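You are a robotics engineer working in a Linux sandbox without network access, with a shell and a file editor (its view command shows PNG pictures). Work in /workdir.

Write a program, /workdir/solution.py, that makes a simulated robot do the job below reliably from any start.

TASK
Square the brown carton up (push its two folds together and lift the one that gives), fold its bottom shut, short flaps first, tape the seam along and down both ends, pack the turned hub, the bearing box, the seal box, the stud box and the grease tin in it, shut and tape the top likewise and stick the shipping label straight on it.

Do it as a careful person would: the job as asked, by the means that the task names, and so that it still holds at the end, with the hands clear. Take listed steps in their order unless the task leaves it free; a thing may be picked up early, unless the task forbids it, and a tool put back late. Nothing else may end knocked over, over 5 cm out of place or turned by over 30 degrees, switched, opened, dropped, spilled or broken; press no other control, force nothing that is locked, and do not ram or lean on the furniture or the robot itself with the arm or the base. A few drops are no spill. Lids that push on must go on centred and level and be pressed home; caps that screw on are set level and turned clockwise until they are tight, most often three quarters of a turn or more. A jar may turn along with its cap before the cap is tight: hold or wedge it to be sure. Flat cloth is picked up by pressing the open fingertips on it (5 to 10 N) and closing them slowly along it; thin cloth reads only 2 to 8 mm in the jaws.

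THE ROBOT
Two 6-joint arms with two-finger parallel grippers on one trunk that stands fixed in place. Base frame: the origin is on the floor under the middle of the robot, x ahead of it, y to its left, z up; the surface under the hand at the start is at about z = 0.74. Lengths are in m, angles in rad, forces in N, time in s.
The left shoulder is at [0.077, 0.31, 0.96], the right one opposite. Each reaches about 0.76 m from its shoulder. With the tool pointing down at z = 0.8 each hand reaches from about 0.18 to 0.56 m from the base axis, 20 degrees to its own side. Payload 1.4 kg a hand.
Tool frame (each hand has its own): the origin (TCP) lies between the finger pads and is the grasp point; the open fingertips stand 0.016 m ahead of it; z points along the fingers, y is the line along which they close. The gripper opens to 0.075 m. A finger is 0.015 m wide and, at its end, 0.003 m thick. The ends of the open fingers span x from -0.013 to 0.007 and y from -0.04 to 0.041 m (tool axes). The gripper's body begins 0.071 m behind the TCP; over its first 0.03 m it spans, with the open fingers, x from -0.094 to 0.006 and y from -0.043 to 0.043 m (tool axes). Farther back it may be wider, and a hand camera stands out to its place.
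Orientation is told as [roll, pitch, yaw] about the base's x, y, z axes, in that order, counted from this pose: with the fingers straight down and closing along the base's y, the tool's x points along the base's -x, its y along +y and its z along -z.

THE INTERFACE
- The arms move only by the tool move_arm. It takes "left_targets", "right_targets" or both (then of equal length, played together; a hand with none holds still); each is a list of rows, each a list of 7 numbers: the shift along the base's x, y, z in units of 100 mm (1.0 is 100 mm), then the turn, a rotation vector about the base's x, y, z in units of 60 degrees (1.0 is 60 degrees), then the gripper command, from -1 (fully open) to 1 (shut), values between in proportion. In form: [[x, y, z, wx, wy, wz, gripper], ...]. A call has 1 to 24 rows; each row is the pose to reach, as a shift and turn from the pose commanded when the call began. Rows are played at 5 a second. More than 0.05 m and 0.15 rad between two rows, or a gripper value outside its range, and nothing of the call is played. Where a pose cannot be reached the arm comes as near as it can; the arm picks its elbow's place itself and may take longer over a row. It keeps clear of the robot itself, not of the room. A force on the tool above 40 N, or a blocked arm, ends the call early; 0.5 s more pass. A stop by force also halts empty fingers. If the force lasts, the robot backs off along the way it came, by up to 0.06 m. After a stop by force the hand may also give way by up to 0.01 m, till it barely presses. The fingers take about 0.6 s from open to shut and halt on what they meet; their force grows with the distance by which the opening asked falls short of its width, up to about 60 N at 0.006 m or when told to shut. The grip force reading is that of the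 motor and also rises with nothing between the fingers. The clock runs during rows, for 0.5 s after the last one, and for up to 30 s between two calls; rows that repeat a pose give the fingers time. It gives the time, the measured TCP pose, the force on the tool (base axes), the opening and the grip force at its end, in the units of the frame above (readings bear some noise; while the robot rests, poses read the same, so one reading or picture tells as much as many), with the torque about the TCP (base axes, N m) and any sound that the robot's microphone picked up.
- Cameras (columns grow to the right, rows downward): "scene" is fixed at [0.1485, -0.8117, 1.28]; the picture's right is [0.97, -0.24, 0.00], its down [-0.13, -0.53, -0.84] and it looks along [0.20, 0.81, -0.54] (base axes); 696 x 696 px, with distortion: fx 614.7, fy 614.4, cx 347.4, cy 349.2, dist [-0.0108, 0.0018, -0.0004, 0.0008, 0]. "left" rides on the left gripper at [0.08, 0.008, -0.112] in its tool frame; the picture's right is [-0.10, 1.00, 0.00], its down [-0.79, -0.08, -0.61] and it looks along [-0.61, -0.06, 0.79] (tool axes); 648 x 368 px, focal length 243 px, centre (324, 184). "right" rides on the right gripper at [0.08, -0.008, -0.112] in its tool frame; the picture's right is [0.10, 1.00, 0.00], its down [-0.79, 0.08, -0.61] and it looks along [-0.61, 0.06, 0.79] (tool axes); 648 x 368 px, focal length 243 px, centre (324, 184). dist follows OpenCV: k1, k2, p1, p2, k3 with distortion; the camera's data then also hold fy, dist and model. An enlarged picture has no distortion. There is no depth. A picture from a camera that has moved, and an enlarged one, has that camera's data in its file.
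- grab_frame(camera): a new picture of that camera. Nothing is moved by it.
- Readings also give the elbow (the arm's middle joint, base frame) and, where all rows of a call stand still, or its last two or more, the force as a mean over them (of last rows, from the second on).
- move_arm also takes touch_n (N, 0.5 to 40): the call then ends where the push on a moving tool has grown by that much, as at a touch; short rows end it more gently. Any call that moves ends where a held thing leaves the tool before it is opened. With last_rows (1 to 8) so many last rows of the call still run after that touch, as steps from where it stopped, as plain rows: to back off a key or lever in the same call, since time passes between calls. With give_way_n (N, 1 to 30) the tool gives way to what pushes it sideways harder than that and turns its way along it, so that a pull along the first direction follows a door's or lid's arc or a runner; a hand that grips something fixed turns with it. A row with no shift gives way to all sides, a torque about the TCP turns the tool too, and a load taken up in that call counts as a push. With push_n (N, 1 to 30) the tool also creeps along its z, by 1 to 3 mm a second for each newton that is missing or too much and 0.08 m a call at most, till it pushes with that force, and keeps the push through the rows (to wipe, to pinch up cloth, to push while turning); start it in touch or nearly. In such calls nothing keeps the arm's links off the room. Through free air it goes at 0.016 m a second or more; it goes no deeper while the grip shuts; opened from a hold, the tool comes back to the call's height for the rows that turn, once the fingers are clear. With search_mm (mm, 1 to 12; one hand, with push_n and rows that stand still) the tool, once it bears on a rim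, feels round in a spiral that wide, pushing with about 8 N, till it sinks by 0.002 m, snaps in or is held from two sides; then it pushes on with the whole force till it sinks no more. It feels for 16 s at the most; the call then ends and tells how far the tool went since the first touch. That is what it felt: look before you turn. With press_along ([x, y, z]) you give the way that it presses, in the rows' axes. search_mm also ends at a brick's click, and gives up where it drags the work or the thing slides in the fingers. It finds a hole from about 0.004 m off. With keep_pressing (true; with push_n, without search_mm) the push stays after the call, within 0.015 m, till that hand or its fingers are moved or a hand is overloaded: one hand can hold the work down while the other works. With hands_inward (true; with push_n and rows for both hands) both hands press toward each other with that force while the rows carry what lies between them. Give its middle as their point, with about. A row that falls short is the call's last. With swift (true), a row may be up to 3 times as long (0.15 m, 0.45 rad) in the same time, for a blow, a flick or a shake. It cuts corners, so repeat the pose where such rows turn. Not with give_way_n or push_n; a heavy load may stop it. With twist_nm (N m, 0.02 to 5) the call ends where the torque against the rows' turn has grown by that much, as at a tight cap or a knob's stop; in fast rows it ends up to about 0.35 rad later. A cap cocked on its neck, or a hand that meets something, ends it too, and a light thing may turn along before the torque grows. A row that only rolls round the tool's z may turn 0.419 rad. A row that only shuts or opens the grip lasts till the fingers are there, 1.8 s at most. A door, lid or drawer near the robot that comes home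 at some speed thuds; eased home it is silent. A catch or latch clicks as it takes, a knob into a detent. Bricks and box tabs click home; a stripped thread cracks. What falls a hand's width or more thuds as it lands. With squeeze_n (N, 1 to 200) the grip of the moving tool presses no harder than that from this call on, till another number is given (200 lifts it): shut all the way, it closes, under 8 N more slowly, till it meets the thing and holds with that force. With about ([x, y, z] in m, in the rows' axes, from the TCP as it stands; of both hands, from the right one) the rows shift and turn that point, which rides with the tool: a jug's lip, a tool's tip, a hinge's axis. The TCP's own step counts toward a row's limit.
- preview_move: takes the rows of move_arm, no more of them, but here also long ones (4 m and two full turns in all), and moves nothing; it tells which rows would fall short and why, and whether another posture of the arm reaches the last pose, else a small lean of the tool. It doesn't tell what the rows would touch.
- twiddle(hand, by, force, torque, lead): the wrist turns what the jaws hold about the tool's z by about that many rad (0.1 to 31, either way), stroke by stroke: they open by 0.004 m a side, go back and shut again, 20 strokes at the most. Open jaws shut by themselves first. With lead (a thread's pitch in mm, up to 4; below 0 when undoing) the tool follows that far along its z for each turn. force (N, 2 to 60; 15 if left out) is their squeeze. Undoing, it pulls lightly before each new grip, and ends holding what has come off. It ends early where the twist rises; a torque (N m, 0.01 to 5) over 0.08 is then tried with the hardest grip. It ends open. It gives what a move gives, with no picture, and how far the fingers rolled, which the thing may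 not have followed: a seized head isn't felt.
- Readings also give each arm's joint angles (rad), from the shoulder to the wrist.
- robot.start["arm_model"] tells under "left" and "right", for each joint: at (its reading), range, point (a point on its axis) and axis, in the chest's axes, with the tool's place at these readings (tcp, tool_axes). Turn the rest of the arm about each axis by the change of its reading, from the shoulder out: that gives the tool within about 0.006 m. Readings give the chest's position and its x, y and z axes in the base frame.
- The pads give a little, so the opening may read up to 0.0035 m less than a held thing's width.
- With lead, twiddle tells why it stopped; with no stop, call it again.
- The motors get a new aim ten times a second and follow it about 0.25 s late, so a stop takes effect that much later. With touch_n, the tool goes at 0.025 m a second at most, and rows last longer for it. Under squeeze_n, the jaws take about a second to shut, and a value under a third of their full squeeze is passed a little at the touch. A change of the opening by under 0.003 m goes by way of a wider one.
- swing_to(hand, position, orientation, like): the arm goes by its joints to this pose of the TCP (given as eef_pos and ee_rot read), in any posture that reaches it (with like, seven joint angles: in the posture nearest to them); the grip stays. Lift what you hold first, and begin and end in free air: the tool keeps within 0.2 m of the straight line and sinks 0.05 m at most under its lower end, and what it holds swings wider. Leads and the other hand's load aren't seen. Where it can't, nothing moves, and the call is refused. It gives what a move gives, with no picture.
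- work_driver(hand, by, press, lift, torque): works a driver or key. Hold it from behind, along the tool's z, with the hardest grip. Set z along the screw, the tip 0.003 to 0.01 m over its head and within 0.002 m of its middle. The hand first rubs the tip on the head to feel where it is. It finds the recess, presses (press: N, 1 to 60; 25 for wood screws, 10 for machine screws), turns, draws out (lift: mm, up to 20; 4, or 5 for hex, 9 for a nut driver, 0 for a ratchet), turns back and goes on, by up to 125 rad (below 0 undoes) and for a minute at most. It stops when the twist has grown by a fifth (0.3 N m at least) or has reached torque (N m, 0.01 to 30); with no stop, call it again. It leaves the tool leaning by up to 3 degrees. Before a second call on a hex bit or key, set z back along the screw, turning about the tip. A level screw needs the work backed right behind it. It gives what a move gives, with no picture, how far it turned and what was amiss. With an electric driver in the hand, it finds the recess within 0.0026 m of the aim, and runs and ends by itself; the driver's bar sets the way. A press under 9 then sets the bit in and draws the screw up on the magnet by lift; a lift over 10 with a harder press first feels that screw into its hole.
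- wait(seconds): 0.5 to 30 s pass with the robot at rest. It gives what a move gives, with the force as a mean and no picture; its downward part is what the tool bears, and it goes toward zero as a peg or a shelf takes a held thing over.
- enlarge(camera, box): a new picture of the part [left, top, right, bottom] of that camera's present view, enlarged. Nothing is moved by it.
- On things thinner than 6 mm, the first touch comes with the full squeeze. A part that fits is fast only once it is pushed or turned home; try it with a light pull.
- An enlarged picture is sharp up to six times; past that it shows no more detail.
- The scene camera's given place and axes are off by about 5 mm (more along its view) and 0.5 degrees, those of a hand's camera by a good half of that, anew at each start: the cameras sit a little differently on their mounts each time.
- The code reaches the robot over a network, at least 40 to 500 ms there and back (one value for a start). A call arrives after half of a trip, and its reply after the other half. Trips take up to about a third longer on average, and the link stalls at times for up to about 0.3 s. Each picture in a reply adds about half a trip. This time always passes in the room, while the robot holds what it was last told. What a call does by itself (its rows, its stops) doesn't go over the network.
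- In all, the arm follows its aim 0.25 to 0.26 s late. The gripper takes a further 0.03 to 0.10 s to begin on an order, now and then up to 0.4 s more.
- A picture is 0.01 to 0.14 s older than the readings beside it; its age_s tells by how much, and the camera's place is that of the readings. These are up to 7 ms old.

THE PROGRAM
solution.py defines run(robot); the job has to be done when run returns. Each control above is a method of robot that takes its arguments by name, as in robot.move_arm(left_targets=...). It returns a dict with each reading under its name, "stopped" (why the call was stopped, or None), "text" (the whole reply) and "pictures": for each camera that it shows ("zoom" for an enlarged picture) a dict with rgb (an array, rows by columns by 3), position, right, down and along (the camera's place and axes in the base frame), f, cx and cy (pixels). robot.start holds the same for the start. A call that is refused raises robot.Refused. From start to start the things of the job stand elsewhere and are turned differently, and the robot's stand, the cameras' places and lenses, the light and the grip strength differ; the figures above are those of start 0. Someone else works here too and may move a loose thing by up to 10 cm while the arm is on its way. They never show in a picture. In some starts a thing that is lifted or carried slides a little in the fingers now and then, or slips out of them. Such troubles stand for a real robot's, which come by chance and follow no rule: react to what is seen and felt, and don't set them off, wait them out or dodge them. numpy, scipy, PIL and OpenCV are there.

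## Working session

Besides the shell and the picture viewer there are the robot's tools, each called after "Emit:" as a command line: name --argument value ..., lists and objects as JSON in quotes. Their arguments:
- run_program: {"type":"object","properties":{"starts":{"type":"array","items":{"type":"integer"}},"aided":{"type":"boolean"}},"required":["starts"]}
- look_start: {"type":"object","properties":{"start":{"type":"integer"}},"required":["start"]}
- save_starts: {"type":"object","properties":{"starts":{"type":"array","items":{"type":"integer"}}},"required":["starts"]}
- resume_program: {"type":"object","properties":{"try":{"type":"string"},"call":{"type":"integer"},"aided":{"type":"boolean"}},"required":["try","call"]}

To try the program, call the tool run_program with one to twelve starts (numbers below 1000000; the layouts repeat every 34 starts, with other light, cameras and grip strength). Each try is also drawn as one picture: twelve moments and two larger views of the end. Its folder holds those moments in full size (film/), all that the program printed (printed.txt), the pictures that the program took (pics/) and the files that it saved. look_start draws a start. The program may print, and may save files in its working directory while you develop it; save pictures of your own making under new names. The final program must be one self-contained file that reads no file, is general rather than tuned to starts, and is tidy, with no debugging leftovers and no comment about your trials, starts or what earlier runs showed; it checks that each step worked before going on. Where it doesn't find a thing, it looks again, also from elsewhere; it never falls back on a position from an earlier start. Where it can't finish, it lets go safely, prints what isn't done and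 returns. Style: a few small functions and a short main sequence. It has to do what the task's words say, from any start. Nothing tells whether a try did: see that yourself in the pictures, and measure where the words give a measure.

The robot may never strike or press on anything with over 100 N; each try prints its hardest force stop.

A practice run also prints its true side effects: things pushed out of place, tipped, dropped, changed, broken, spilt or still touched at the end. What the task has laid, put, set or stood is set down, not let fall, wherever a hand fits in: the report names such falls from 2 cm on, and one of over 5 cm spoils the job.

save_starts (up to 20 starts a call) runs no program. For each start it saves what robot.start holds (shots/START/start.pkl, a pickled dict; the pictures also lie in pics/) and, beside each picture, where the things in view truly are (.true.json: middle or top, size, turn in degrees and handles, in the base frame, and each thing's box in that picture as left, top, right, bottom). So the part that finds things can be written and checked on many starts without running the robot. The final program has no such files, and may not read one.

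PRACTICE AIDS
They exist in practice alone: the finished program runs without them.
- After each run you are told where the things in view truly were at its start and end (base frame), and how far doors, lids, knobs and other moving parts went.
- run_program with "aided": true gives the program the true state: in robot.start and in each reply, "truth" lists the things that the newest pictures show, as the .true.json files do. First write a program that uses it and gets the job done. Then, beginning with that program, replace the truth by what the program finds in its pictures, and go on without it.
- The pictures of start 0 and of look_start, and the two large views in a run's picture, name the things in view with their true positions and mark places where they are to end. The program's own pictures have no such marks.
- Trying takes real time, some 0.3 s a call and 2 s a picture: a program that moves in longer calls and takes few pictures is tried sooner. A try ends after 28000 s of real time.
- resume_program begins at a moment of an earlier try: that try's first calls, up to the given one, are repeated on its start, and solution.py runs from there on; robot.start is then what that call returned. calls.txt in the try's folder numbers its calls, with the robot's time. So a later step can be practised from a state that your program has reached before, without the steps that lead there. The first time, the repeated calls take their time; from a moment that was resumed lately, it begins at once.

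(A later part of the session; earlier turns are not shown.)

```bash
cd /workdir; cat dev/rig.py; cat dev/core.py
```

```text
class Stuck(Exception):
    """A step that cannot be done."""


class Upset(Stuck):
    """A step that went amiss and may be tried again."""


def blend(a, b, share):
    """The aim that share of the way from aim a to aim b."""
    R = Rot.from_rotvec(share * rotvec(b.R @ a.R.T)).as_matrix() @ a.R
    return Aim(a.at + share * (b.at - a.at), R, b.grip, a.push + share * (b.push - a.push))


def after(last, aim):
    """An aim in which what was left out stays as it was."""
    return Aim(*(old if new is None else new for old, new in zip(last, aim)))


def steps_between(a, b, speed, spin):
    """How many rows it takes from one pose to another."""
    return int(np.ceil(5 * max(np.linalg.norm(b[0] - a[0]) / speed,
                               np.linalg.norm(rotvec(b[1] @ a[1].T)) / spin, 0.01)))


class Rig:
    """Both arms and the cameras."""

    def __init__(self, robot):
        self.robot = robot
        self.left, self.right = Arm('left', robot.start), Arm('right', robot.start)
        self.arms = (self.left, self.right)
        self.reply, self.eyes, self.goods, self.grasp, self.gun_home = robot.start, Eyes(robot, self.arms), {}, None, None
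        self.blocks = {'table': Block(vec(0.6, 0, TABLE - 0.1), np.eye(3), vec(0.4, 1, 0.1)),
                       'bench': Block(vec(0, 0, 0.77), np.eye(3), vec(0.165, 0.48, 0.1))}

    def note(self, reply):
        self.reply = reply
        for arm in self.arms:
            arm.read(reply)
        return reply

    def play(self, aims, **options):
        """Play equally many aims for one or both arms as rows; a call that ends early is an upset."""
        rows, last = {arm: [] for arm in aims}, {arm: arm.sent for arm in aims}
        for step in zip(*aims.values()):
            step = [arm.reachable(aim) for arm, aim in zip(aims, step)]
            sent = {arm: arm.command(aim) for arm, aim in zip(aims, step)}
            count = max(steps_between(last[arm], sent[arm], 0.245, 0.74) for arm in aims)
            for arm, aim in zip(aims, step):
                ends = [Aim(*pose, aim.grip, aim.push) for pose in (last[arm], sent[arm])]
                rows[arm] += [(blend(*ends, (k + 1) / count), aim) for k in range(count)]
            last = sent
        for first in range(0, len(rows[arm]), 24):
            targets = {arm.name + '_targets': [
                [*((row.at - arm.sent[0]) * 10).tolist(), *(rotvec(row.R @ arm.sent[1].T) / np.radians(60)).tolist(),
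                 row.grip] for row, _ in part[first:first + 24]] for arm, part in rows.items()}
            reply = self.note(self.robot.move_arm(**targets, **options))
            for arm, part in rows.items():
                row, arm.aim = part[first:first + 24][-1]
                arm.sent = row[:2]
                self.trace(arm, reply)  # DEV
            trouble = reply['stopped'] or next((key for key in reply if 'out of reach' in key or 'leant on' in key), None)
            if trouble:
                for arm in self.arms if reply['stopped'] else rows:
                    self.relax(arm)
                raise Upset(trouble)

    def relax(self, arm):
        """Command an arm to stand where it is, so that the next rows start from a known pose."""
        with suppress(self.robot.Refused):
            angles = Rot.from_matrix(arm.told[1] @ DOWN).as_euler('xyz')
            told = arm.told
            self.note(self.robot.swing_to(hand=arm.name, position=arm.told[0].tolist(), orientation=angles.tolist(),
                                          like=np.insert(arm.readings, 2, 0).tolist()))
        arm.reset(arm.aim.grip)
        arm.sent, arm.trim = told, np.zeros(6)
        self.trace(arm, self.reply)  # DEV

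    def follow(self, paths, speed=0.2, spin=0.7, hold=0, **options):
        """Move arms together in straight lines through equally many aims each."""
        aims = {arm: [arm.aim] for arm in paths}
        for step in zip(*paths.values()):
            legs = {arm: (aims[arm][-1], after(aims[arm][-1], to)) for arm, to in zip(paths, step)}
            count = max(steps_between(arm.command(a), arm.command(b), speed, spin) for arm, (a, b) in legs.items())
            for arm, (a, b) in legs.items():
                aims[arm] += [blend(a, b, (k + 1) / count) for k in range(count)]
        self.play({arm: part[1:] + part[-1:] * hold for arm, part in aims.items()}, **options)

    def others(self, but=()):
        return [block for name, block in self.blocks.items() if name not in but]

    @contextmanager
    def ignoring(self, names):
        known, self.blocks = self.blocks, {name: block for name, block in self.blocks.items() if name not in names}
        yield
        self.blocks = known

    def ease(self, arm, aim, blocks):
        """How freely an arm stands at an aim: the room of its joints (rad) or of its body (dm), whichever is less."""
        q, room = arm.solve(*arm.tool(aim))
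        if room < 0:
            return room
        sent = arm.balls(q + arm.bias(aim, q) if aim.push.any() else q - arm.offset, aim.grip) - np.r_[arm.shift, 0]
        return min(room, 10 * gap(arm.balls(q, aim.grip)[:-2], blocks), 10 * gap(sent, [self.blocks['bench']]))

    def easiest(self, arm, styles, aims, blocks, enough):
        """Of several styles, each of which gives some aims, the first easy enough or else the easiest; and its ease."""
        return best_of(styles, lambda style: (self.ease(arm, aim, blocks) for aim in aims(style)), enough)

    def partner(self, arm, margin=0.0):
        """Blocks that fill the other arm."""
        other = self.arms[arm is self.left]
        balls = other.body(other.q, SHUT)[1:len(other.held) + 22:2]
        return [Block(ball[:3], np.eye(3), np.full(3, ball[3] + margin)) for ball in balls]

    def apart(self, *aims):
        """How far (dm) the two arms stay from each other at their aims."""
        left, right = (arm.body(arm.solve(*arm.tool(aim))[0], aim.grip) for arm, aim in zip(self.arms, aims))
        return 10 * (np.linalg.norm(left[:, None, :3] - right[:, :3], axis=2) - left[:, 3:] - right[:, 3]).min()

    def route(self, arm, goal, margin):
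        """Joint angles that lead an arm round the known things and the other arm to a goal."""
        blocks = self.others() + self.partner(arm, margin)
        ends = (arm.aim, goal)
        vias = [arm.reachable(aim._replace(at=aim.at + up * Z - back * aim.R[:, 2]))
                for aim in ends for up, back in ((0.05, 0), (0.11, 0), (0.18, 0), (0.02, 0.06), (0.1, 0.08))]
        midway = blend(*ends, 0.5)
        vias += [arm.reachable(aim._replace(at=midway.at + up * Z)) for aim, up in ((midway, 0.02), (midway, 0.07), (goal, 0.01), (arm.aim, 0.01))]
        vias += [Aim(arm.shoulder + (x, y, 0.08), facing(np.degrees(np.arctan2(y, x)), 35))
                 for x, y in ((0.36, 0), (0.3, -0.2), (0.3, 0.2))]
        nodes = np.array([arm.confined(arm.solve(*arm.tool(aim))[0], 0.03) for aim in (*ends, *vias)])
        room = lambda q: gap(arm.balls(q, goal.grip), blocks)
        need = np.minimum([room(q) - 0.003 for q in nodes[:2]], 0.025)
        length = np.linalg.norm((nodes[:, None] - nodes) * (2, 2, 2, 1, 1, 0.5), axis=2) + 0.2
        cost = length + [2 * arm.load[0] * (arm.chain(q)[0][2] - TABLE) ** 2 for q in nodes]
        tried = set()
        while True:
            before = shortest_path(cost, indices=1, return_predecessors=True)[1]
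            way = [0]
            while way[-1] != 1:
                way.append(before[way[-1]])
            fresh = [leg for leg in zip(way, way[1:]) if leg not in tried]
            if not fresh:
                return nodes[way]
            for i, j in fresh:
                tried |= {(i, j), (j, i)}
                steps = np.linspace(nodes[i], nodes[j], int(length[i, j] / 0.1) + 2)
                wanted = np.min([need[k] + 0.06 * np.linalg.norm(steps - nodes[k], axis=1) for k in (0, 1)], axis=0)
                lack = (np.minimum(wanted, 0.025) - [room(q) for q in steps]).max()
                cost[(i, j), (j, i)] += 2000 * max(lack, 0)

    def lead(self, arm, goal, margin):
        """Move an arm through free air by its joints, which keeps the way within reach."""
        way = self.route(arm, goal, margin)
        poses = [arm.chain(q)[:2] for a, b in zip(way, way[1:])
                 for q in np.linspace(a, b, int(np.abs((b - a) * (1.4, 1.4, 1.4, 1, 1, 1)).max() / 0.13) + 2)[1:]]
        arm.trim = np.zeros(6)
        self.play({arm: [Aim(p + R @ arm.tip, R, goal.grip) for p, R in poses[:-1]] + [goal]})

    def sidestep(self, arm):
        """Shift an arm that has come too near the trunk or the other arm to where it has more room."""
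        robot, things, grip = self.partner(arm, 0.055) + [self.blocks['bench']], self.others(), arm.aim.grip
        need = min(gap(arm.balls(arm.q, grip), things), 0.01)

        def room(aim):
            q, joints = arm.solve(*arm.tool(aim))
            return gap(arm.balls(q, grip), robot) + 10 * min(gap(arm.balls(q, grip), things) - need, 0) + min(joints - 0.03, 0)
        if gap(arm.balls(arm.q, grip), robot) < 0.02 and not arm.aim.push.any():
            with suppress(Upset):
                self.follow({arm: [max((Aim(arm.at + 0.05 * way, arm.aim.R) for way in BALL), key=room)]}, speed=0.1)

    def travel(self, goals):
        """Bring arms to their goals, one after the other."""
        goals = {arm: arm.reachable(after(arm.aim, goal)) for arm, goal in goals.items()}
        crowded = lambda arm: -gap(arm.balls(arm.solve(*arm.tool(goals[arm]))[0], SHUT), self.partner(arm))
        for margin in (0.01, 0.04, 0.06, 0.07):
            try:
                for arm in sorted(goals, key=crowded):
                    if not all(map(np.allclose, goals[arm], arm.aim)):
                        self.lead(arm, goals[arm], margin)
                return
            except Upset as trouble:
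                if margin > 0.06 or 'out of reach' not in str(trouble):
                    raise
                for arm in self.arms:
                    self.sidestep(arm)

    def arrive(self, goals, what, has_moved):
        """Bring hands near a thing and look whether it still stands where it stood, which may take them away again."""
        self.travel(goals)
        if has_moved():
            raise Upset(f'the {what} has been moved')
        self.travel(goals)

    def go(self, arm, at=None, R=None, grip=None, push=np.zeros(3), **options):
        self.follow({arm: [Aim(at, R, grip, push)]}, **options)

    def shift(self, arm, by, **options):
        self.go(arm, arm.aim.at + by, **options)

    def steer(self, arm, *ways):
        """Allow, in the next moves, for how far an arm has strayed along directions in which nothing holds it."""
        arm.trim = arm.trim + 0.7 * np.r_[sum(((arm.aim.at - arm.at) @ way) * way for way in ways), np.zeros(3)]

    def settle(self, *arms, within=0.0015, tries=3):
        """Take out sag and friction, so that arms in free air stand where they were sent."""
        for done in range(tries):
            off = {arm: np.r_[arm.tool(arm.aim)[0] - arm.p, rotvec(arm.aim.R @ arm.R.T)] for arm in arms}
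            off = {arm: error for arm, error in off.items()
                   if np.linalg.norm(error[:3]) > within or np.linalg.norm(error[3:]) > 0.025}
            if not off:
                return
            for arm, error in off.items():
                if done and np.linalg.norm(error[:3]) > 0.016:
                    raise Upset(f'the {arm.name} hand is held up')
                arm.trim = arm.trim + 0.8 * error
            self.play({arm: [arm.aim] for arm in off})


from collections import namedtuple
from contextlib import contextmanager, suppress
from copy import copy

import numpy as np
import cv2
from scipy.ndimage import map_coordinates, uniform_filter1d
from scipy.sparse.csgraph import shortest_path
from scipy.spatial import ConvexHull
from scipy.spatial.transform import Rotation as Rot

TABLE = 0.74
DOWN = np.diag([-1.0, 1.0, -1.0])
X, Y, Z = np.eye(3)
OPEN, SHUT = -1.0, 1.0
FINGERTIP, WRIST, NO_LOAD = 0.016 * Z, 0.0437 * X + 0.1665 * Z, (0.0, np.zeros(3))
Aim = namedtuple('Aim', 'at R grip push', defaults=(None, None, None, np.zeros(3)))
Block = namedtuple('Block', 'at R half')
GRID = np.mgrid[-1:1:7j, -1:1:5j, -1:1:3j].reshape(3, -1).T
STIFFNESS, MOST_GIVE = np.array([80.0, 80.0, 80.0, 10.0, 10.0, 10.0]), 0.095


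def vec(*a):
    return np.array(a, float)


def unit(v):
    return np.asarray(v, float) / np.linalg.norm(v)


def turn(axis, degrees):
    return Rot.from_rotvec(unit(axis) * np.radians(degrees)).as_matrix()


def rotvec(matrix):
    return Rot.from_matrix(matrix).as_rotvec()


def facing(heading, lean, roll=0.0):
    """Tool axes: fingers leaning from straight down toward a heading, rolled about themselves (degrees)."""
    return turn(Z, heading) @ turn(Y, -lean) @ turn(Z, roll) @ DOWN


def heading(v):
    return np.degrees(np.arctan2(v[1], v[0]))


def sincos(degrees):
    return np.sin(np.radians(degrees)), np.cos(np.radians(degrees))


def gap(balls, blocks):
    """The least distance between balls (x, y, z, radius) and blocks; less than zero where they overlap."""
    at, R, half = map(np.array, zip(*blocks))
    beyond = np.abs((balls[:, :3] - at[:, None]) @ R) - half[:, None]
    return float((np.linalg.norm(np.maximum(beyond, 0), axis=2) + np.minimum(beyond.max(axis=2), 0) - balls[:, 3]).min())


def clearance(blocks, others):
    """The least distance between two sets of blocks."""
    dots = lambda some: np.pad(np.vstack([at + (GRID * half) @ R.T for at, R, half in some]), ((0, 0), (0, 1)))
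    return min(gap(dots(blocks), others), gap(dots(others), blocks))


def best_of(choices, ease, enough):
    """The first choice that is easy enough, or else the easiest; and its ease."""
    best, found = -np.inf, None
    for choice in choices:
        least = enough
        for value in ease(choice):
            least = min(least, value)
            if least <= best:
                break
        if least > best:
            best, found = least, choice
        if best >= enough:
            break
    return found, best


class Spot:
    """A place on the table with a heading: u runs along it (a), v to its left (n), z up."""

    def __init__(self, at, degrees):
        self.at, self.heading, self.R = vec(at[0], at[1], TABLE), float(degrees), turn(Z, degrees)
        self.a, self.n = self.R[:, 0], self.R[:, 1]

    def __call__(self, u=0.0, v=0.0, z=0.0):
        return self.at + self.R @ (u, v, z)

    def block(self, size, u=0.0, v=0.0):
        return Block(self(u, v, size[2] / 2), self.R, vec(*size) / 2)

    def moved(self, u=0.0, v=0.0, degrees=0.0):
        return Spot(self(u, v), self.heading + degrees)

    def off(self, other):
        """How far apart two spots are, counting a turn by what it does 0.1 m from the middle."""
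        return np.linalg.norm(self.at - other.at) + 0.1 * np.linalg.norm(self.a - other.a)

    def toward(self, other, share):
        return Spot(self.at + share * (other.at - self.at), self.heading + share * (other.heading - self.heading))


def jaws(width):
    """Gripper command for an opening in metres."""
    return float(np.clip(1 - 2 * width / 0.075, -1, 1))


def hand_balls(width):
    """Balls that fill a hand, in its own axes; the last two are the fingertips."""
    body = [(-0.044, 0, -0.167, 0.038), (-0.044, 0, -0.125, 0.034), (0.08, 0, -0.112, 0.019), (0.035, 0, -0.112, 0.012)]
    body += [(x, y, -0.086, 0.02) for x in (-0.077, -0.044, -0.011) for y in (-0.026, 0.026)]
    fingers = ((-0.06, 0.01, -0.06, 0.015), (-0.012, 0.01, -0.055, 0.016), (-0.03, 0.005, -0.03, 0.011),
               (-0.005, 0.003, -0.02, 0.011), (-0.003, -0.003, 0.009, 0.007))
    return np.array(body + [(x, side * (width / 2 + out), z, r) for x, out, z, r in fingers for side in (1, -1)])


class Arm:
    """One arm: its readings, the pose last commanded and its kinematics."""

    def __init__(self, name, start):
        self.name = name
        model = start['arm_model'][name]
        real = [0, 1, 3, 4, 5, 6]
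        chest, axes = vec(*start['chest position']), np.array(start['chest axes']).T
        self.zero = np.array(model['at'])[real]
        self.limits = np.array(model['range'])[real]
        self.points = np.array(model['point'])[real] @ axes.T + chest
        self.axes = np.array([unit(a) for a in np.array(model['axis'])[real] @ axes.T])
        self.home = (axes @ model['tcp'] + chest,
                     Rot.from_matrix(axes @ np.array(model['tool_axes']).T).as_matrix())
        self.shoulder = vec(*self.points[0, :2], self.points[1, 2])
        self.offset, self.shift = np.zeros(6), np.zeros(3)
        self.read(start)
        self.tip, self.load, self.held, self.trim = FINGERTIP, NO_LOAD, np.zeros((0, 4)), np.zeros(6)
        self.reset(jaws(self.width))

    def read(self, reply):
        get = lambda key: np.array(reply[self.name + '_' + key], float)
        self.told = get('eef_pos'), Rot.from_euler('xyz', get('ee_rot')).as_matrix() @ DOWN
        self.force, self.width = get('force'), float(get('width'))
        self.readings = get('joint angles')[[0, 1, 3, 4, 5, 6]]
        self.q = self.readings + self.offset
        self.p, self.R = self.turned(self.told[0] + self.shift, self.told[1], self.readings, self.offset)

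    def chain(self, q):
        """Tool pose, and each joint's point and axis, at these joint angles."""
        R, t, points, axes = np.eye(3), self.shift, [], []
        for point, axis, angle in zip(self.points, self.axes, q - self.zero):
            points.append(R @ point + t)
            axes.append(R @ axis)
            step = cv2.Rodrigues(axis * angle)[0]
            t = t + R @ (point - step @ point)
            R = R @ step
        return R @ self.home[0] + t, R @ self.home[1], np.array(points), np.array(axes)

    @property
    def ends(self):
        """The true angles at which the joints' readings reach their limits."""
        return self.limits + self.offset[:, None]

    def levers(self, q):
        """How the tool shifts and turns with each joint."""
        p, _, points, axes = self.chain(q)
        return np.cross(axes, p - points).T, axes.T

    def turned(self, p, R, q, by):
        """A pose near the joint angles q, after the joints have turned by so much."""
        (here, faced), (there, turned) = self.chain(q)[:2], self.chain(q + by)[:2]
        return p + there - here, turned @ faced.T @ R

    def solve(self, p, R):
        """Joint angles for a pose, and how far (rad) the nearest joint stays from its end."""
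        x, z = R[:, 0], R[:, 2]
        wrist = p - R @ WRIST - self.shoulder - self.shift
        swing = np.arctan2(wrist[1], wrist[0])
        out = vec(np.cos(swing), np.sin(swing), 0)
        pitch = np.arctan2(-z[2], z @ out)
        far, high = wrist @ out - 0.0738 * np.cos(pitch) - 0.02, wrist[2] + 0.0738 * np.sin(pitch)
        stretch = (far ** 2 + high ** 2 - 0.264 ** 2 - 0.2522 ** 2) / (2 * 0.264 * 0.2522)
        bend = np.arccos(np.clip(stretch, -1, 1))
        upper = np.arctan2(high, far) + np.arctan2(0.2522 * np.sin(bend), 0.264 + 0.2522 * np.cos(bend))
        side = np.sin(pitch) * out + np.cos(pitch) * Z
        mirror = np.sign(self.axes[0, 2])
        q = vec(mirror * swing, np.pi / 2 - upper, bend + 0.2402, pitch + upper - bend - 0.2402,
                np.pi / 2 - mirror * np.arcsin(np.clip(z @ np.cross(Z, out), -1, 1)),
                mirror * np.arctan2(np.cross(x, side) @ z, -side @ x))
        room = min((q - self.ends[:, 0]).min(), (self.ends[:, 1] - q).min(), bend - self.offset[2] - 0.15)
        return q, float(room if stretch < 1 else 1 - stretch - 0.15)

    def balls(self, q, grip):
        """Balls that fill the arm and what it holds; the last two are the fingertips."""
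        p, R, points, _ = self.chain(q)
        wrist = p - R @ WRIST
        links = np.vstack([np.linspace(points[2], points[3], 5), (points[3] + points[4]) / 2, wrist + 0.065 * unit(points[4] - wrist)])
        hand = np.vstack([self.held, hand_balls(0.0375 * (1 - grip))])
        return np.vstack([np.c_[links, [0.04] * 6 + [0.034]], np.c_[p + hand[:, :3] @ R.T, hand[:, 3]]])

    def body(self, q, grip):
        """The same balls, with those of the upper arm before them."""
        points = self.chain(q)[2]
        return np.vstack([np.c_[np.linspace(points[1], points[2], 6)[:5], np.full(5, 0.04)], self.balls(q, grip)])

    def confined(self, q, margin=0.0):
        return np.clip(q, *(self.ends + (margin, -margin)).T)

    def reachable(self, aim):
        """The aim with the tool turned as little as it takes to bring it within reach."""
        R = aim.R
        for _ in range(40):
            p = aim.at - R @ self.tip
            q, room = self.solve(p, R)
            if room >= 0.03:
                break
            if q[2] - self.offset[2] < 0.43:
                R = turn(np.cross(R[:, 2], aim.at - self.shoulder), 2) @ R
            else:
                R = self.chain(self.confined(q, 0.035))[1]
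        return aim._replace(R=R)

    def tool(self, aim):
        """The tool's pose for an aim of the working tip."""
        return aim.at - aim.R @ self.tip, aim.R

    def bias(self, aim, q):
        """How far from the angles q of an aim the joints must be sent, for their offsets and their give under load and push."""
        p, R = self.tool(aim)
        points, axes = self.chain(q)[2:]
        loads = ((self.load[0] * Z, p + R @ self.load[1]), (aim.push, aim.at))
        give = sum(np.cross(axes, at - points) @ force for force, at in loads) / STIFFNESS
        give = give / max(np.linalg.norm(give @ np.cross(axes, p - points)) / MOST_GIVE, 1)
        return self.confined(q + give, 0.015) - self.offset - q

    def command(self, aim):
        """The pose to command for an aim."""
        q = self.confined(self.solve(*self.tool(aim))[0])
        p, R = self.turned(*self.tool(aim), q, self.bias(aim, q))
        return p - self.shift + self.trim[:3], Rot.from_rotvec(self.trim[3:]).as_matrix() @ R

    def work_with(self, tip, load=NO_LOAD, held=()):
        """From now on aims place this point of the tool; load is a weight and where it hangs, held its balls."""
        self.aim = self.aim._replace(at=self.aim.at + self.aim.R @ (tip - self.tip))
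        self.tip, self.load, self.held = tip, load, np.reshape(held, (-1, 4))

    def reset(self, grip):
        self.aim, self.sent = Aim(self.at, self.R, grip), self.told

    @property
    def at(self):
        return self.p + self.R @ self.tip


class Camera:
    """A picture with the place of the camera that took it."""

    def __init__(self, picture):
        self.rgb = np.asarray(picture['rgb'])
        self.at = np.array(picture['position'], float)
        axes = np.array([picture[k] for k in ('right', 'down', 'along')], float).T
        self.R = Rot.from_matrix(axes).as_matrix()
        self.K = np.array([[picture['f'], 0, picture['cx']],
                           [0, picture.get('fy', picture['f']), picture['cy']], [0, 0, 1.0]])
        self.dist = np.array(picture.get('dist', np.zeros(5)), float)

    def project(self, points):
        points = np.asarray(points, float)
        c = (points.reshape(-1, 3) - self.at) @ self.R
        x, y = (c[:, :2] / np.maximum(c[:, 2:], 1e-4)).T
        k1, k2, p1, p2, k3 = self.dist
        r2 = np.minimum(x * x + y * y, 4.0)
        gain = 1 + r2 * (k1 + r2 * (k2 + r2 * k3))
        u = x * gain + 2 * p1 * x * y + p2 * (r2 + 2 * x * x)
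        v = y * gain + p1 * (r2 + 2 * y * y) + 2 * p2 * x * y
        uv = np.c_[u, v] * np.diag(self.K)[:2] + self.K[:2, 2] - 0.5
        return uv.reshape(points.shape[:-1] + (2,))

    def rays(self, pixels):
        pixels = np.asarray(pixels, float).reshape(-1, 1, 2) + 0.5
        flat = cv2.undistortPoints(pixels, self.K, self.dist).reshape(-1, 2)
        return np.c_[flat, np.ones(len(flat))] @ self.R.T

    def on_plane(self, pixels, z):
        rays = self.rays(pixels)
        return self.at + rays * ((z - self.at[2]) / rays[:, 2])[:, None]
```

```bash
cd /workdir; cat dev/look.py dev/dbg.py; cat s.sh at.sh
```

```text
def ring(radius, z, count=8):
    return np.array([ORIGIN(radius * c, radius * s, z) for s, c in map(sincos, np.arange(count) * 360 / count)])


def inside(solids):
    """A few points well within each solid, with its colour."""
    few = lambda points: points[::2] if len(points) == 8 else points[1::6]
    return [(0.7 * few(points) + 0.3 * points.mean(axis=0), colour) for points, colour in solids]


def coloured(views, points, colour):
    """How surely these points have a colour, by all views that show them."""
    total = seen = 0.0
    for view in views:
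        weight = view.sees(points)
        total, seen = total + weight * sample(view.share(colour), view.project(points)), seen + weight
    return total / (seen + 0.3)


def search(views, probes, places, headings):
    """The spot, of these places and headings, at which most probes (points and their colour) are right, and its score."""
    scores = [np.mean([np.log(0.05 + coloured(views, places[:, None] + (points - ORIGIN.at) @ turn(Z, way).T, colour).mean(axis=1))
                       for points, colour in probes], axis=0) for way in headings]
    k, j = np.unravel_index(np.argmax(scores), np.shape(scores))
    return Spot(places[j], headings[k]), float(np.exp(scores[k][j]))


def around(spot, reach, step):
    """Places on the table round a spot."""
    shifts = np.arange(-round(reach / step), round(reach / step) + 1) * step
    return spot.at + np.array([(x, y, 0) for x in shifts for y in shifts if np.hypot(x, y) <= reach + step / 2])


def table_places(step):
    return np.array([(x, y, TABLE) for x in np.arange(0.2, 0.78, step) for y in np.arange(-0.84, 0.52, step)])


def clear_of(places, blocks):
    """The places that lie on none of these blocks."""
    for at, R, half in blocks:
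        places = places[(np.abs((places - at) @ R)[:, :2] > half[:2] + 0.015).any(axis=1)]
    return places


def find(views, probes, solids, places, headings, turns=(0,), least=0.3):
    """Where a thing stands: its colours lead to it and its outline has to fit. None if it is not seen."""
    for _ in range(4):
        start, score = search(views, probes, places, headings)
        start, score = search(views, probes, around(start, 0.012, 0.004), start.heading + vec(-7, 0, 7)[:len(headings)])
        found = max((fit(views, lambda x: solids(Spot(x, x[2])), vec(*start.at[:2], start.heading + by),
                         vec(0.02, 0.02, 20), (10, 6, 4, 3, 3)) for by in turns), key=lambda found: found.quality)
        log('find', found.numbers, 'score %.2f q %.2f' % (score, found.quality))  # DEV
        if score > 0.33 and found.quality > least:
            return Spot(found.numbers, found.numbers[2])
        places = clear_of(places, [start.block((0.03, 0.03, 0.03))])
    return None


def find_good(views, name, places):
    height = GOODS[name][2]
    rim = ring(0.015, height) if name in ROUND else np.vstack([ring(0.026, height), ring(0.024, 0.006)])
    probes = [(rim, PAINT[name]), (ring(0.014, height), 'thing')]
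    plain = PAINT[name] == 'grey'
    if plain:
        probes = 2 * probes + [(pair, 'table') for pair in ring(0.04, height).reshape(4, 2, 3)]
    turns = [0] if name in ROUND else range(0, 180 if name == 'stud box' else 90, 30)
    return find(views, probes, lambda spot: good_solids(name, spot), places, [0], turns, 0.42 if plain else 0.3)


def find_gun(views, places, headings):
    probes = inside(lying_gun(ORIGIN))[1::2] + [(ring(0.046, 0.054) + (0.037, 0.0085, 0), 'brown')]
    return find(views, probes, lying_gun, places, headings)


def find_label(views, places, headings):
    paper = np.array([ORIGIN(u, v, LABEL_HEIGHT) for u in (-0.04, 0.0, 0.04) for v in (-0.024, 0.024)])
    beside = np.array([ORIGIN(u, v, 0.07) for u, v in ((0, -0.043), (0, 0.043), (0.04, -0.043), (0.04, 0.043), (0.065, 0))])
    return find(views, [(paper, 'white'), (beside, 'dark')], label_solids, places, headings)


def free_table(views, flat, things):
    """The least and greatest x and y of the table in front of the leaflet."""
    xs, ys = np.arange(0.15, 0.85, 0.004), np.arange(-0.95, 0.65, 0.01)
    places = np.array([[(x, y, TABLE) for y in ys] for x in xs])
    bare = np.all([(np.abs((places - at) @ R)[..., :2] > half[:2] + 0.01).any(axis=2) for at, R, half in things], axis=0)
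    blue, near = coloured(views, places, 'table'), bare & (np.abs(ys - flat.at[1] - 0.05) < 0.35)
    rows = (blue * near).sum(axis=1) / near.sum(axis=1)
    edge = xs[np.argmax(rows[3:] - rows[:-3]) + 2]
    white = ((coloured(views, places, 'white') > 0.5) & near).sum(axis=1)
    sides = ys[blue[(xs > edge) & (xs < edge + 0.3)].mean(axis=0) > 0.3]
    return vec(edge, sides.min()), vec(min(xs[(white > 15) & (xs > edge + 0.25)], default=0.85), sides.max())


def within(places, low, high):
    return places[((places[:, :2] > low) & (places[:, :2] < high)).all(axis=1)]


def find_flat(views):
    """The flat carton, and what its outline tells of the cameras' errors."""
    flat = flat_carton(ORIGIN)._replace(spot=ORIGIN)
    spot, _ = search(views, [(np.vstack([points for points, _ in inside(flat.solids())])[::2], 'brown')],
                     table_places(0.025), range(-135, -44, 15))
    found = fit(views, lambda x: flat._replace(spot=Spot(x, x[2])).solids(), vec(*spot.at[:2], spot.heading),
                vec(0.03, 0.03, 15), (36, 26, 18, 12, 8, 5, 3, 3), CAMERA_DOUBT)
    return flat._replace(spot=Spot(found.numbers, found.numbers[2])), found


def fit_carton(views, carton, loose=True):
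    """The carton adjusted to the pictures, and the share of its outline that they show."""
    if min(carton.flaps[[0, 2]]) > 40:
        carton, loose = carton.bent((1, 3), 90), loose * np.array([True, False, True, False])
    made = lambda x: carton._replace(spot=Spot(x, x[2]), wall=max(x[3], 0.5), flaps=np.r_[x[4:], carton.flaps[4:]])
    found = fit(views, lambda x: made(x).solids(), vec(*carton.spot.at[:2], carton.spot.heading, carton.wall, *carton.flaps[:4]),
                vec(0.02, 0.02, 10, 10, *np.where(loose * carton.standing, [20] * 4, 1.5)), (24, 16, 10, 6, 4, 3))
    return made(found.numbers), found.quality


def find_carton(views, guesses, loose):
    """The guess that fits best; if none does, the carton is sought farther afield. None if it is not seen."""
    carton, quality = max((fit_carton(views, guess, loose) for guess in guesses), key=lambda found: found[1])
    log('carton q %.2f' % quality)  # DEV
    if quality < 0.6:
        points = np.vstack([points for points, _ in inside(carton._replace(spot=ORIGIN).solids())])[::2]
        spot = search(views, [(points, 'brown')], around(guesses[0].spot, 0.13, 0.015),
                      guesses[0].spot.heading + np.arange(-30, 31, 10))[0]
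        carton, quality = max([(carton, quality)] + [fit_carton(views, guess._replace(spot=spot), loose) for guess in guesses]
                              + [fit_carton(views, guess) for guess in guesses[0].variants()],
                              key=lambda found: found[1])
        log('carton sought q %.2f' % quality)  # DEV
    return carton if quality > 0.45 else None


def fit_label(views, guess, z, droop, doubt):
    """The spot of a loose label whose near end is at a height, and the share of its outline that the views show."""
    def sheet(x):
        spot = Spot(x, x[2])
        R = spot.R @ turn(Y, x[4])
        return [(cuboid(Block(spot(-0.035, 0, x[3]) + 0.035 * R[:, 0], R, vec(0.05, 0.032, 0.0003))), 'white')]
    found = fit(views, sheet, vec(*guess.at[:2], guess.heading, z, droop), vec(0.008, 0.008, 8, 0.003, doubt), (28, 18, 10, 6, 4, 3))
    return Spot(found.numbers, found.numbers[2]), found.quality


def aligned(view, solids):
    """The view from a camera that is set right by the outline of known solids."""
    view.doubt = 4 * view.doubt
    return view.moved(fit([view], lambda _: solids, vec(0), vec(1), (24, 16, 10, 6, 4, 3)).moves[0])


def taped_share(views, points, normal, across):
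    """The share of these points of the carton at which a strip is redder than the card to both sides of it."""
    best = np.zeros(len(points))
    for view in views:
        band = lambda offsets: points[:, None] + np.outer(offsets, across)
        red = lambda offsets: sample(view.tint[..., 0], view.project(band(offsets))).mean(axis=1)
        seen = view.sees(band((-0.04, 0, 0.04))).min(axis=1) * (unit(view.at - points[0]) @ normal > 0.15)
        best = np.maximum(best, seen * np.min([red(side * vec(0.005, 0.01)) - red(side * vec(0.04, 0.05)) for side in (1, -1)], axis=0))
    log('note tape', (100 * best).round().astype(int))  # DEV
    return np.mean(best > 0.03)


# ---- development only ----
import os, time, json, pickle, glob
np.set_printoptions(precision=3, suppress=True, linewidth=200)
_log = open('trace.txt', 'a')
TRUTH, SEEN = {}, []
def log(*a):
    print(*a, file=_log, flush=True)
def _trace(self, arm, reply):
    extra = [k + ':' + str(reply[k])[:80] for k in reply if not k.startswith(('left_', 'right_', 'chest')) and k not in ('truth', 'pictures', 'text', 'time', 'stopped') and 'joints allow' not in k and 'stop' not in k]
    f = lambda v, k=1: ','.join('%d' % round(x * k) for x in v)
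    log(arm.name[0].upper(), 't%.0f' % reply['time'], 'at', f(arm.at, 1000), 'e', f(arm.at - arm.aim.at, 1000),
        'd', f(np.degrees(rotvec(arm.R @ arm.aim.R.T))), 'F', f(arm.force), 'w%.1f' % (1000 * arm.width), 'c%d/%d' % (1000 * np.linalg.norm(arm.sent[0] - arm.p), np.degrees(np.linalg.norm(rotvec(arm.sent[1] @ arm.R.T)))), reply['stopped'] or '', *extra)
Rig.trace = _trace
def last_pic():
    return os.path.basename(max(glob.glob('pics/*.png') or ['p/0_-'], key=lambda f: (int(f.split('/')[1].split('_')[0]), f)))[:-4]
def start_no():
    return int(os.getcwd().rsplit('start', 1)[1].split('_')[0])
def wrap(d, p): return (d + p / 2) % p - p / 2
class Spy:
    def __init__(self, robot): self.r, self.start, self.Refused, self.t = robot, robot.start, robot.Refused, robot.start['time']
    def __getattr__(self, name):
        def call(**k):
            r = getattr(self.r, name)(**k); self.t = r.get('time', self.t)
            if name in ('move_arm',): TRUTH.clear()
            for t in r.get('truth') or []: TRUTH[t['name'].replace('brown carton ', '')] = t
            return r
        return call
_view = Eyes.view
def _view2(self, picture, holder=None):
    with open('views.pkl', 'ab') as f:
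        pickle.dump((last_pic(), {k: v for k, v in picture.items() if k != 'rgb'}, holder and holder.name, {k: v for k, v in RIG.reply.items() if k.startswith(('left_', 'right_', 'time'))}, self.errors, [a.held for a in self.arms], getattr(RIG, 'carton', None) and (RIG.carton.spot.at, RIG.carton.spot.heading, *RIG.carton[1:]), dict(TRUTH)), f)
    return _view(self, picture, holder)
Eyes.view = _view2
def nows():
    return ' '.join('%s=%d' % (''.join(w[0] for w in k.split()), round(v['now'])) for k, v in sorted(TRUTH.items()) if 'now' in v and abs(v['now']) > 2 and k not in ('back wall', 'right wall'))
def check_carton(rig):
    c, t = rig.carton, TRUTH.get('brown carton'); e = ''
    if t:
        sn, co = sincos(c.wall)
        front = c.base(0, 0) if not c.standing else c.spot(-.075 * co, -.0735 * sn) if c.flaps[4] < 45 else c.spot(0, .0735)
        e = 'err %d,%d,%.0f' % (*((front - t['centre']) @ c.spot.R * 1000)[:2].round(), wrap(c.spot.heading - t['yaw'], 180)) + (' tilt %s' % t.get('tilt') if abs(wrap(t.get('tilt', 0), 90)) > 2 else '')
    log('##', last_pic()[:3], '%.3f,%.3f,%.0f w%.0f' % (*c.spot.at[:2], c.spot.heading, c.wall), c.flaps[:4].round().astype(int), e, nows())
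def check_spot(rig, name, s):
    t = TRUTH.get(name)
    log('#', name[:8], '%.3f,%.3f,%.0f' % (*s.at[:2], s.heading), 'err %d,%d,%.0f' % (*((s.at - t['centre']) * 1000)[:2].round(), wrap(s.heading - t['yaw'], 1 if name in ROUND else 90)) if t else '')
def true_pitch(axes):
    g = TRUTH.get('red tape gun')
    if g:
        v = (np.array(g['centre']) - g['handles'][0]) @ axes
        return 'T%.1f' % -np.degrees(np.arctan2(v[2], v[0]))
def in_box(c):
    w = [np.array(TRUTH[k]['centre']) for k in ('left wall', 'right wall') if k in TRUTH]; t = TRUTH.get('brown carton')
    mid = np.mean(w, axis=0) if len(w) == 2 else t['centre'] - .0785 * c.spot.n if t else c.spot.at
    return str(len(w)) + ' ' + ' '.join('%s %d,%d,%d t%d' % (k[:3], *((TRUTH[k]['centre'] - mid) @ c.spot.R * 1000)[:2].round(), 1000 * (TRUTH[k]['centre'][2] - TABLE), TRUTH[k]['tilt']) for k in BERTHS if k in TRUTH and np.linalg.norm(TRUTH[k]['centre'] - mid) < .12)
def shot(rig, tag, p, size=.45):
    rig.eyes.close_up(p, size); log('shot', last_pic()[:3], tag, nows())
def freeze(v):
    return ('Spot', v.at, v.heading) if isinstance(v, Spot) else (type(v).__name__, *map(freeze, v)) if isinstance(v, tuple) and hasattr(v, '_fields') else {k: freeze(x) for k, x in v.items()} if isinstance(v, dict) else ('T', *map(freeze, v)) if isinstance(v, tuple) else ('v', v)
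def thaw(v):
    return {k: thaw(x) for k, x in v.items()} if isinstance(v, dict) else v[1] if v[0] == 'v' else Spot(*v[1:]) if v[0] == 'Spot' else tuple(map(thaw, v[1:])) if v[0] == 'T' else globals()[v[0]](*map(thaw, v[1:]))
def checkpoint(rig, k, name):
    rig.note(rig.robot.wait(seconds=0.5))
    state = {n: freeze(v) for n, v in vars(rig).items() if n not in ('robot', 'left', 'right', 'arms', 'reply', 'eyes')}
    pickle.dump((name, state, rig.eyes.errors, [{n: freeze(v) for n, v in vars(a).items()} for a in rig.arms], rig.start0), open('/workdir/ckpt/%d_%.2f.pkl' % (start_no(), rig.robot.t), 'wb'))
    log('=====', name, 't=%.2f' % rig.robot.t, 'cpu %.0f' % time.process_time(), time.strftime('%T'))
def resumed(robot):
    global RIG
    s = robot.start
    if s['time'] < 1:
        RIG = Rig(Spy(robot)); RIG.start0 = {k: v for k, v in s.items() if k != 'truth'}
        pickle.dump(RIG.start0, open('start.pkl', 'wb'))
        return RIG, None
    f = min(glob.glob('/workdir/ckpt/%d_*.pkl' % start_no()), key=lambda f: abs(float(f.split('_')[-1][:-4]) - s['time']))
    name, state, errors, arms, start0 = pickle.load(open(f, 'rb')); log('resume', f, name, s['time'])
    spy = Spy(robot); spy.start = start0; pickle.dump(start0, open('start.pkl', 'wb'))
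    RIG = rig = Rig(spy); rig.eyes.learn(errors, [])
    for n, v in state.items(): setattr(rig, n, thaw(v))
    for a, d in zip(rig.arms, arms): vars(a).update({n: thaw(v) for n, v in d.items()})
    rig.note(s)
    return rig, name
def run_steps(robot, steps):
    rig, name = resumed(robot)
    names = [n for n, _ in steps]
    for k, (n, step) in list(enumerate(steps))[names.index(name) if name else 0:]:
        if k and n != name: checkpoint(rig, k, n)
        try: step(rig)
        except Exception as e:
            import traceback; log('note FAIL', n, repr(e), [(f.name, f.lineno) for f in traceback.extract_tb(e.__traceback__)][2:]); print('FAIL', n, repr(e)[:100]); let_go(rig); return
    checkpoint(rig, 99, 'end')
#!/bin/bash
G=${G:-'^(=====|note|plan|gun (in|at))|leant|left the|reach|blocked|force'} V='^note [0-9]+ [0-9]+ r|^note tape \[' W=${W:-170} P=0 T=${T:-16} ./sum.sh "$@"
#!/bin/bash
# at.sh run_dir_prefix : call numbers of checkpoints
cd /workdir; for d in runs/$1*; do echo -n "$(basename $d): "; grep "^=====" $d/trace.txt | while read a n t r; do t=${t#t=}; awk -v t=$t -v n=$n '$4=="wait" && ($2-t)^2<0.01 {printf "%s=%s ", n, $1}' $d/calls.txt; done; echo; done
```

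```bash
cd /workdir; grep -E '^(#|=====|note|move|grip|plan|table|find|flat|down|gun (in|rest|tow))|reach|blocked|left the|force' runs/068_start244/trace.txt | cut -c1-150 | head -70; ls runs/068_start244/pics | grep png | tr '\n' ' '
```

```text
flat q 0.82
find [ 0.552 -0.621  3.94 ] score 0.74 q 0.66
find [ 0.61  -0.034 21.72 ] score 0.60 q 0.55
## 026 0.469,-0.350,-62 w2 [0 0 0 0] err 12,-4,-0 
# red tape 0.552,-0.621,4 err 6,-14,1
# shipping 0.610,-0.034,-68 err 4,-9,-0
table [ 0.318 -0.95 ] [0.77 0.41]
find [ 0.389 -0.045 71.467] score 0.48 q 0.67
# stud box 0.389,-0.045,71 err 2,-10,1
find [ 0.395  0.116 -0.21 ] score 0.59 q 0.76
# seal box 0.395,0.116,-0 err 3,-8,-0
find [ 0.595 -0.17  -0.476] score 0.45 q 0.61
# bearing  0.595,-0.170,-0 err 6,-9,2
find [ 0.485  0.162 -4.914] score 0.73 q 0.66
# grease t 0.485,0.162,-5 err 4,-8,0
find [ 0.478  0.057 -7.942] score 0.84 q 0.68
# turned h 0.478,0.057,-8 err 2,-9,0
===== room t=42.60 cpu 11 02:01:13
gun rest [ 0.418 -0.7    0.74 ] 20.0 0.12
gun tow -0.07 0.1
find [ 0.53  -0.606 -8.112] score 0.42 q 0.09
find [ 0.526 -0.574  4.545] score 0.47 q 0.30
# red tape 0.526,-0.574,5 err -20,33,2
note move the tape gun the tape gun has been moved
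## 037 0.470,-0.350,-62 w2 [-2  0  0  0] err 12,-3,-0 
gun tow -0.07 0.1
find [ 0.526 -0.574  4.701] score 0.45 q 0.27
find [  0.444  -0.614 -35.39 ] score 0.42 q 0.05
find [  0.528  -0.617 -12.449] score 0.38 q 0.10
find [  0.55   -0.608 -13.093] score 0.38 q 0.13
## 066 0.470,-0.350,-62 w2 [0 1 0 0] err 12,-2,-0 
find [ 0.555 -0.623  3.929] score 0.82 q 0.80
# red tape 0.555,-0.623,4 err 9,-16,1
note move the tape gun the tape gun has been moved
## 072 0.470,-0.351,-62 w2 [-2  0  0  0] err 13,-3,-0 
gun tow -0.07 0.1
find [ 0.53  -0.607 -8.475] score 0.42 q 0.10
find [ 0.526 -0.574  4.508] score 0.46 q 0.31
# red tape 0.526,-0.574,5 err -20,33,2
note move the tape gun the tape gun has been moved
## 081 0.471,-0.349,-62 w2 [-3  0 -1  0] err 12,-1,-0 
gun tow -0.07 0.1
find [ 0.526 -0.574  4.686] score 0.44 q 0.27
find [  0.441  -0.614 -35.477] score 0.41 q 0.05
find [  0.528  -0.616 -12.259] score 0.38 q 0.10
find [ 0.551 -0.619  3.778] score 0.32 q 0.23
## 109 0.471,-0.350,-62 w2 [-1  0  0  0] err 12,-2,-0 
find [ 0.556 -0.624  4.035] score 0.81 q 0.80
# red tape 0.556,-0.624,4 err 10,-17,1
note move the tape gun the tape gun has been moved
## 114 0.471,-0.351,-62 w2 [-2  0  0  0] err 13,-2,-0 
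gun tow -0.07 0.1
find [ 0.53  -0.605 -7.98 ] score 0.42 q 0.10
find [ 0.526 -0.574  4.579] score 0.42 q 0.30
find [  0.445  -0.61  -41.392] score 0.41 q 0.04
find [  0.574  -0.616 -17.147] score 0.37 q 0.10
## 142 0.471,-0.350,-62 w2 [-1  0  0  0] err 12,-2,-0 
find [ 0.556 -0.623  4.002] score 0.83 q 0.80
# red tape 0.556,-0.623,4 err 10,-16,1
find [ 0.437 -0.686 21.463] score 0.50 q 0.40
# red tape 0.437,-0.686,21 err 23,-1,0
note FAIL room Stuck('could not move the tape gun') [('move_gun', 1727), ('until', 1279)]
000_left.png 000_right.png 000_scene.png 004_left.png 005_right.png 009_left.png 010_right.png 014_left.png 015_right.png 019_left.png 020_right.png 024_left.png 025_right.png 026_scene.png 030_zoom.png 031_right.png 035_zoom.png 036_left.png 037_right.png 040_zoom.png 041_right.png 044_left.png 045_right.png 049_left.png 050_right.png 054_left.png 055_right.png 059_left.png 060_right.png 064_left.png 065_right.png 066_scene.png 070_zoom.png 071_left.png 072_right.png 074_zoom.png 076_right.png 079_zoom.png 080_left.png 081_right.png 084_zoom.png 085_right.png 088_left.png 089_right.png 093_left.png 094_right.png 098_left.png 099_right.png 103_left.png 104_right.png 107_left.png 108_right.png 109_scene.png 112_zoom.png 113_left.png 114_right.png 117_zoom.png 118_right.png 121_left.png 122_right.png 126_left.png 127_right.png 131_left.png 132_right.png 135_left.png 136_right.png 140_left.png 141_right.png 142_scene.png 153_zoom.png 154_right.png 
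```

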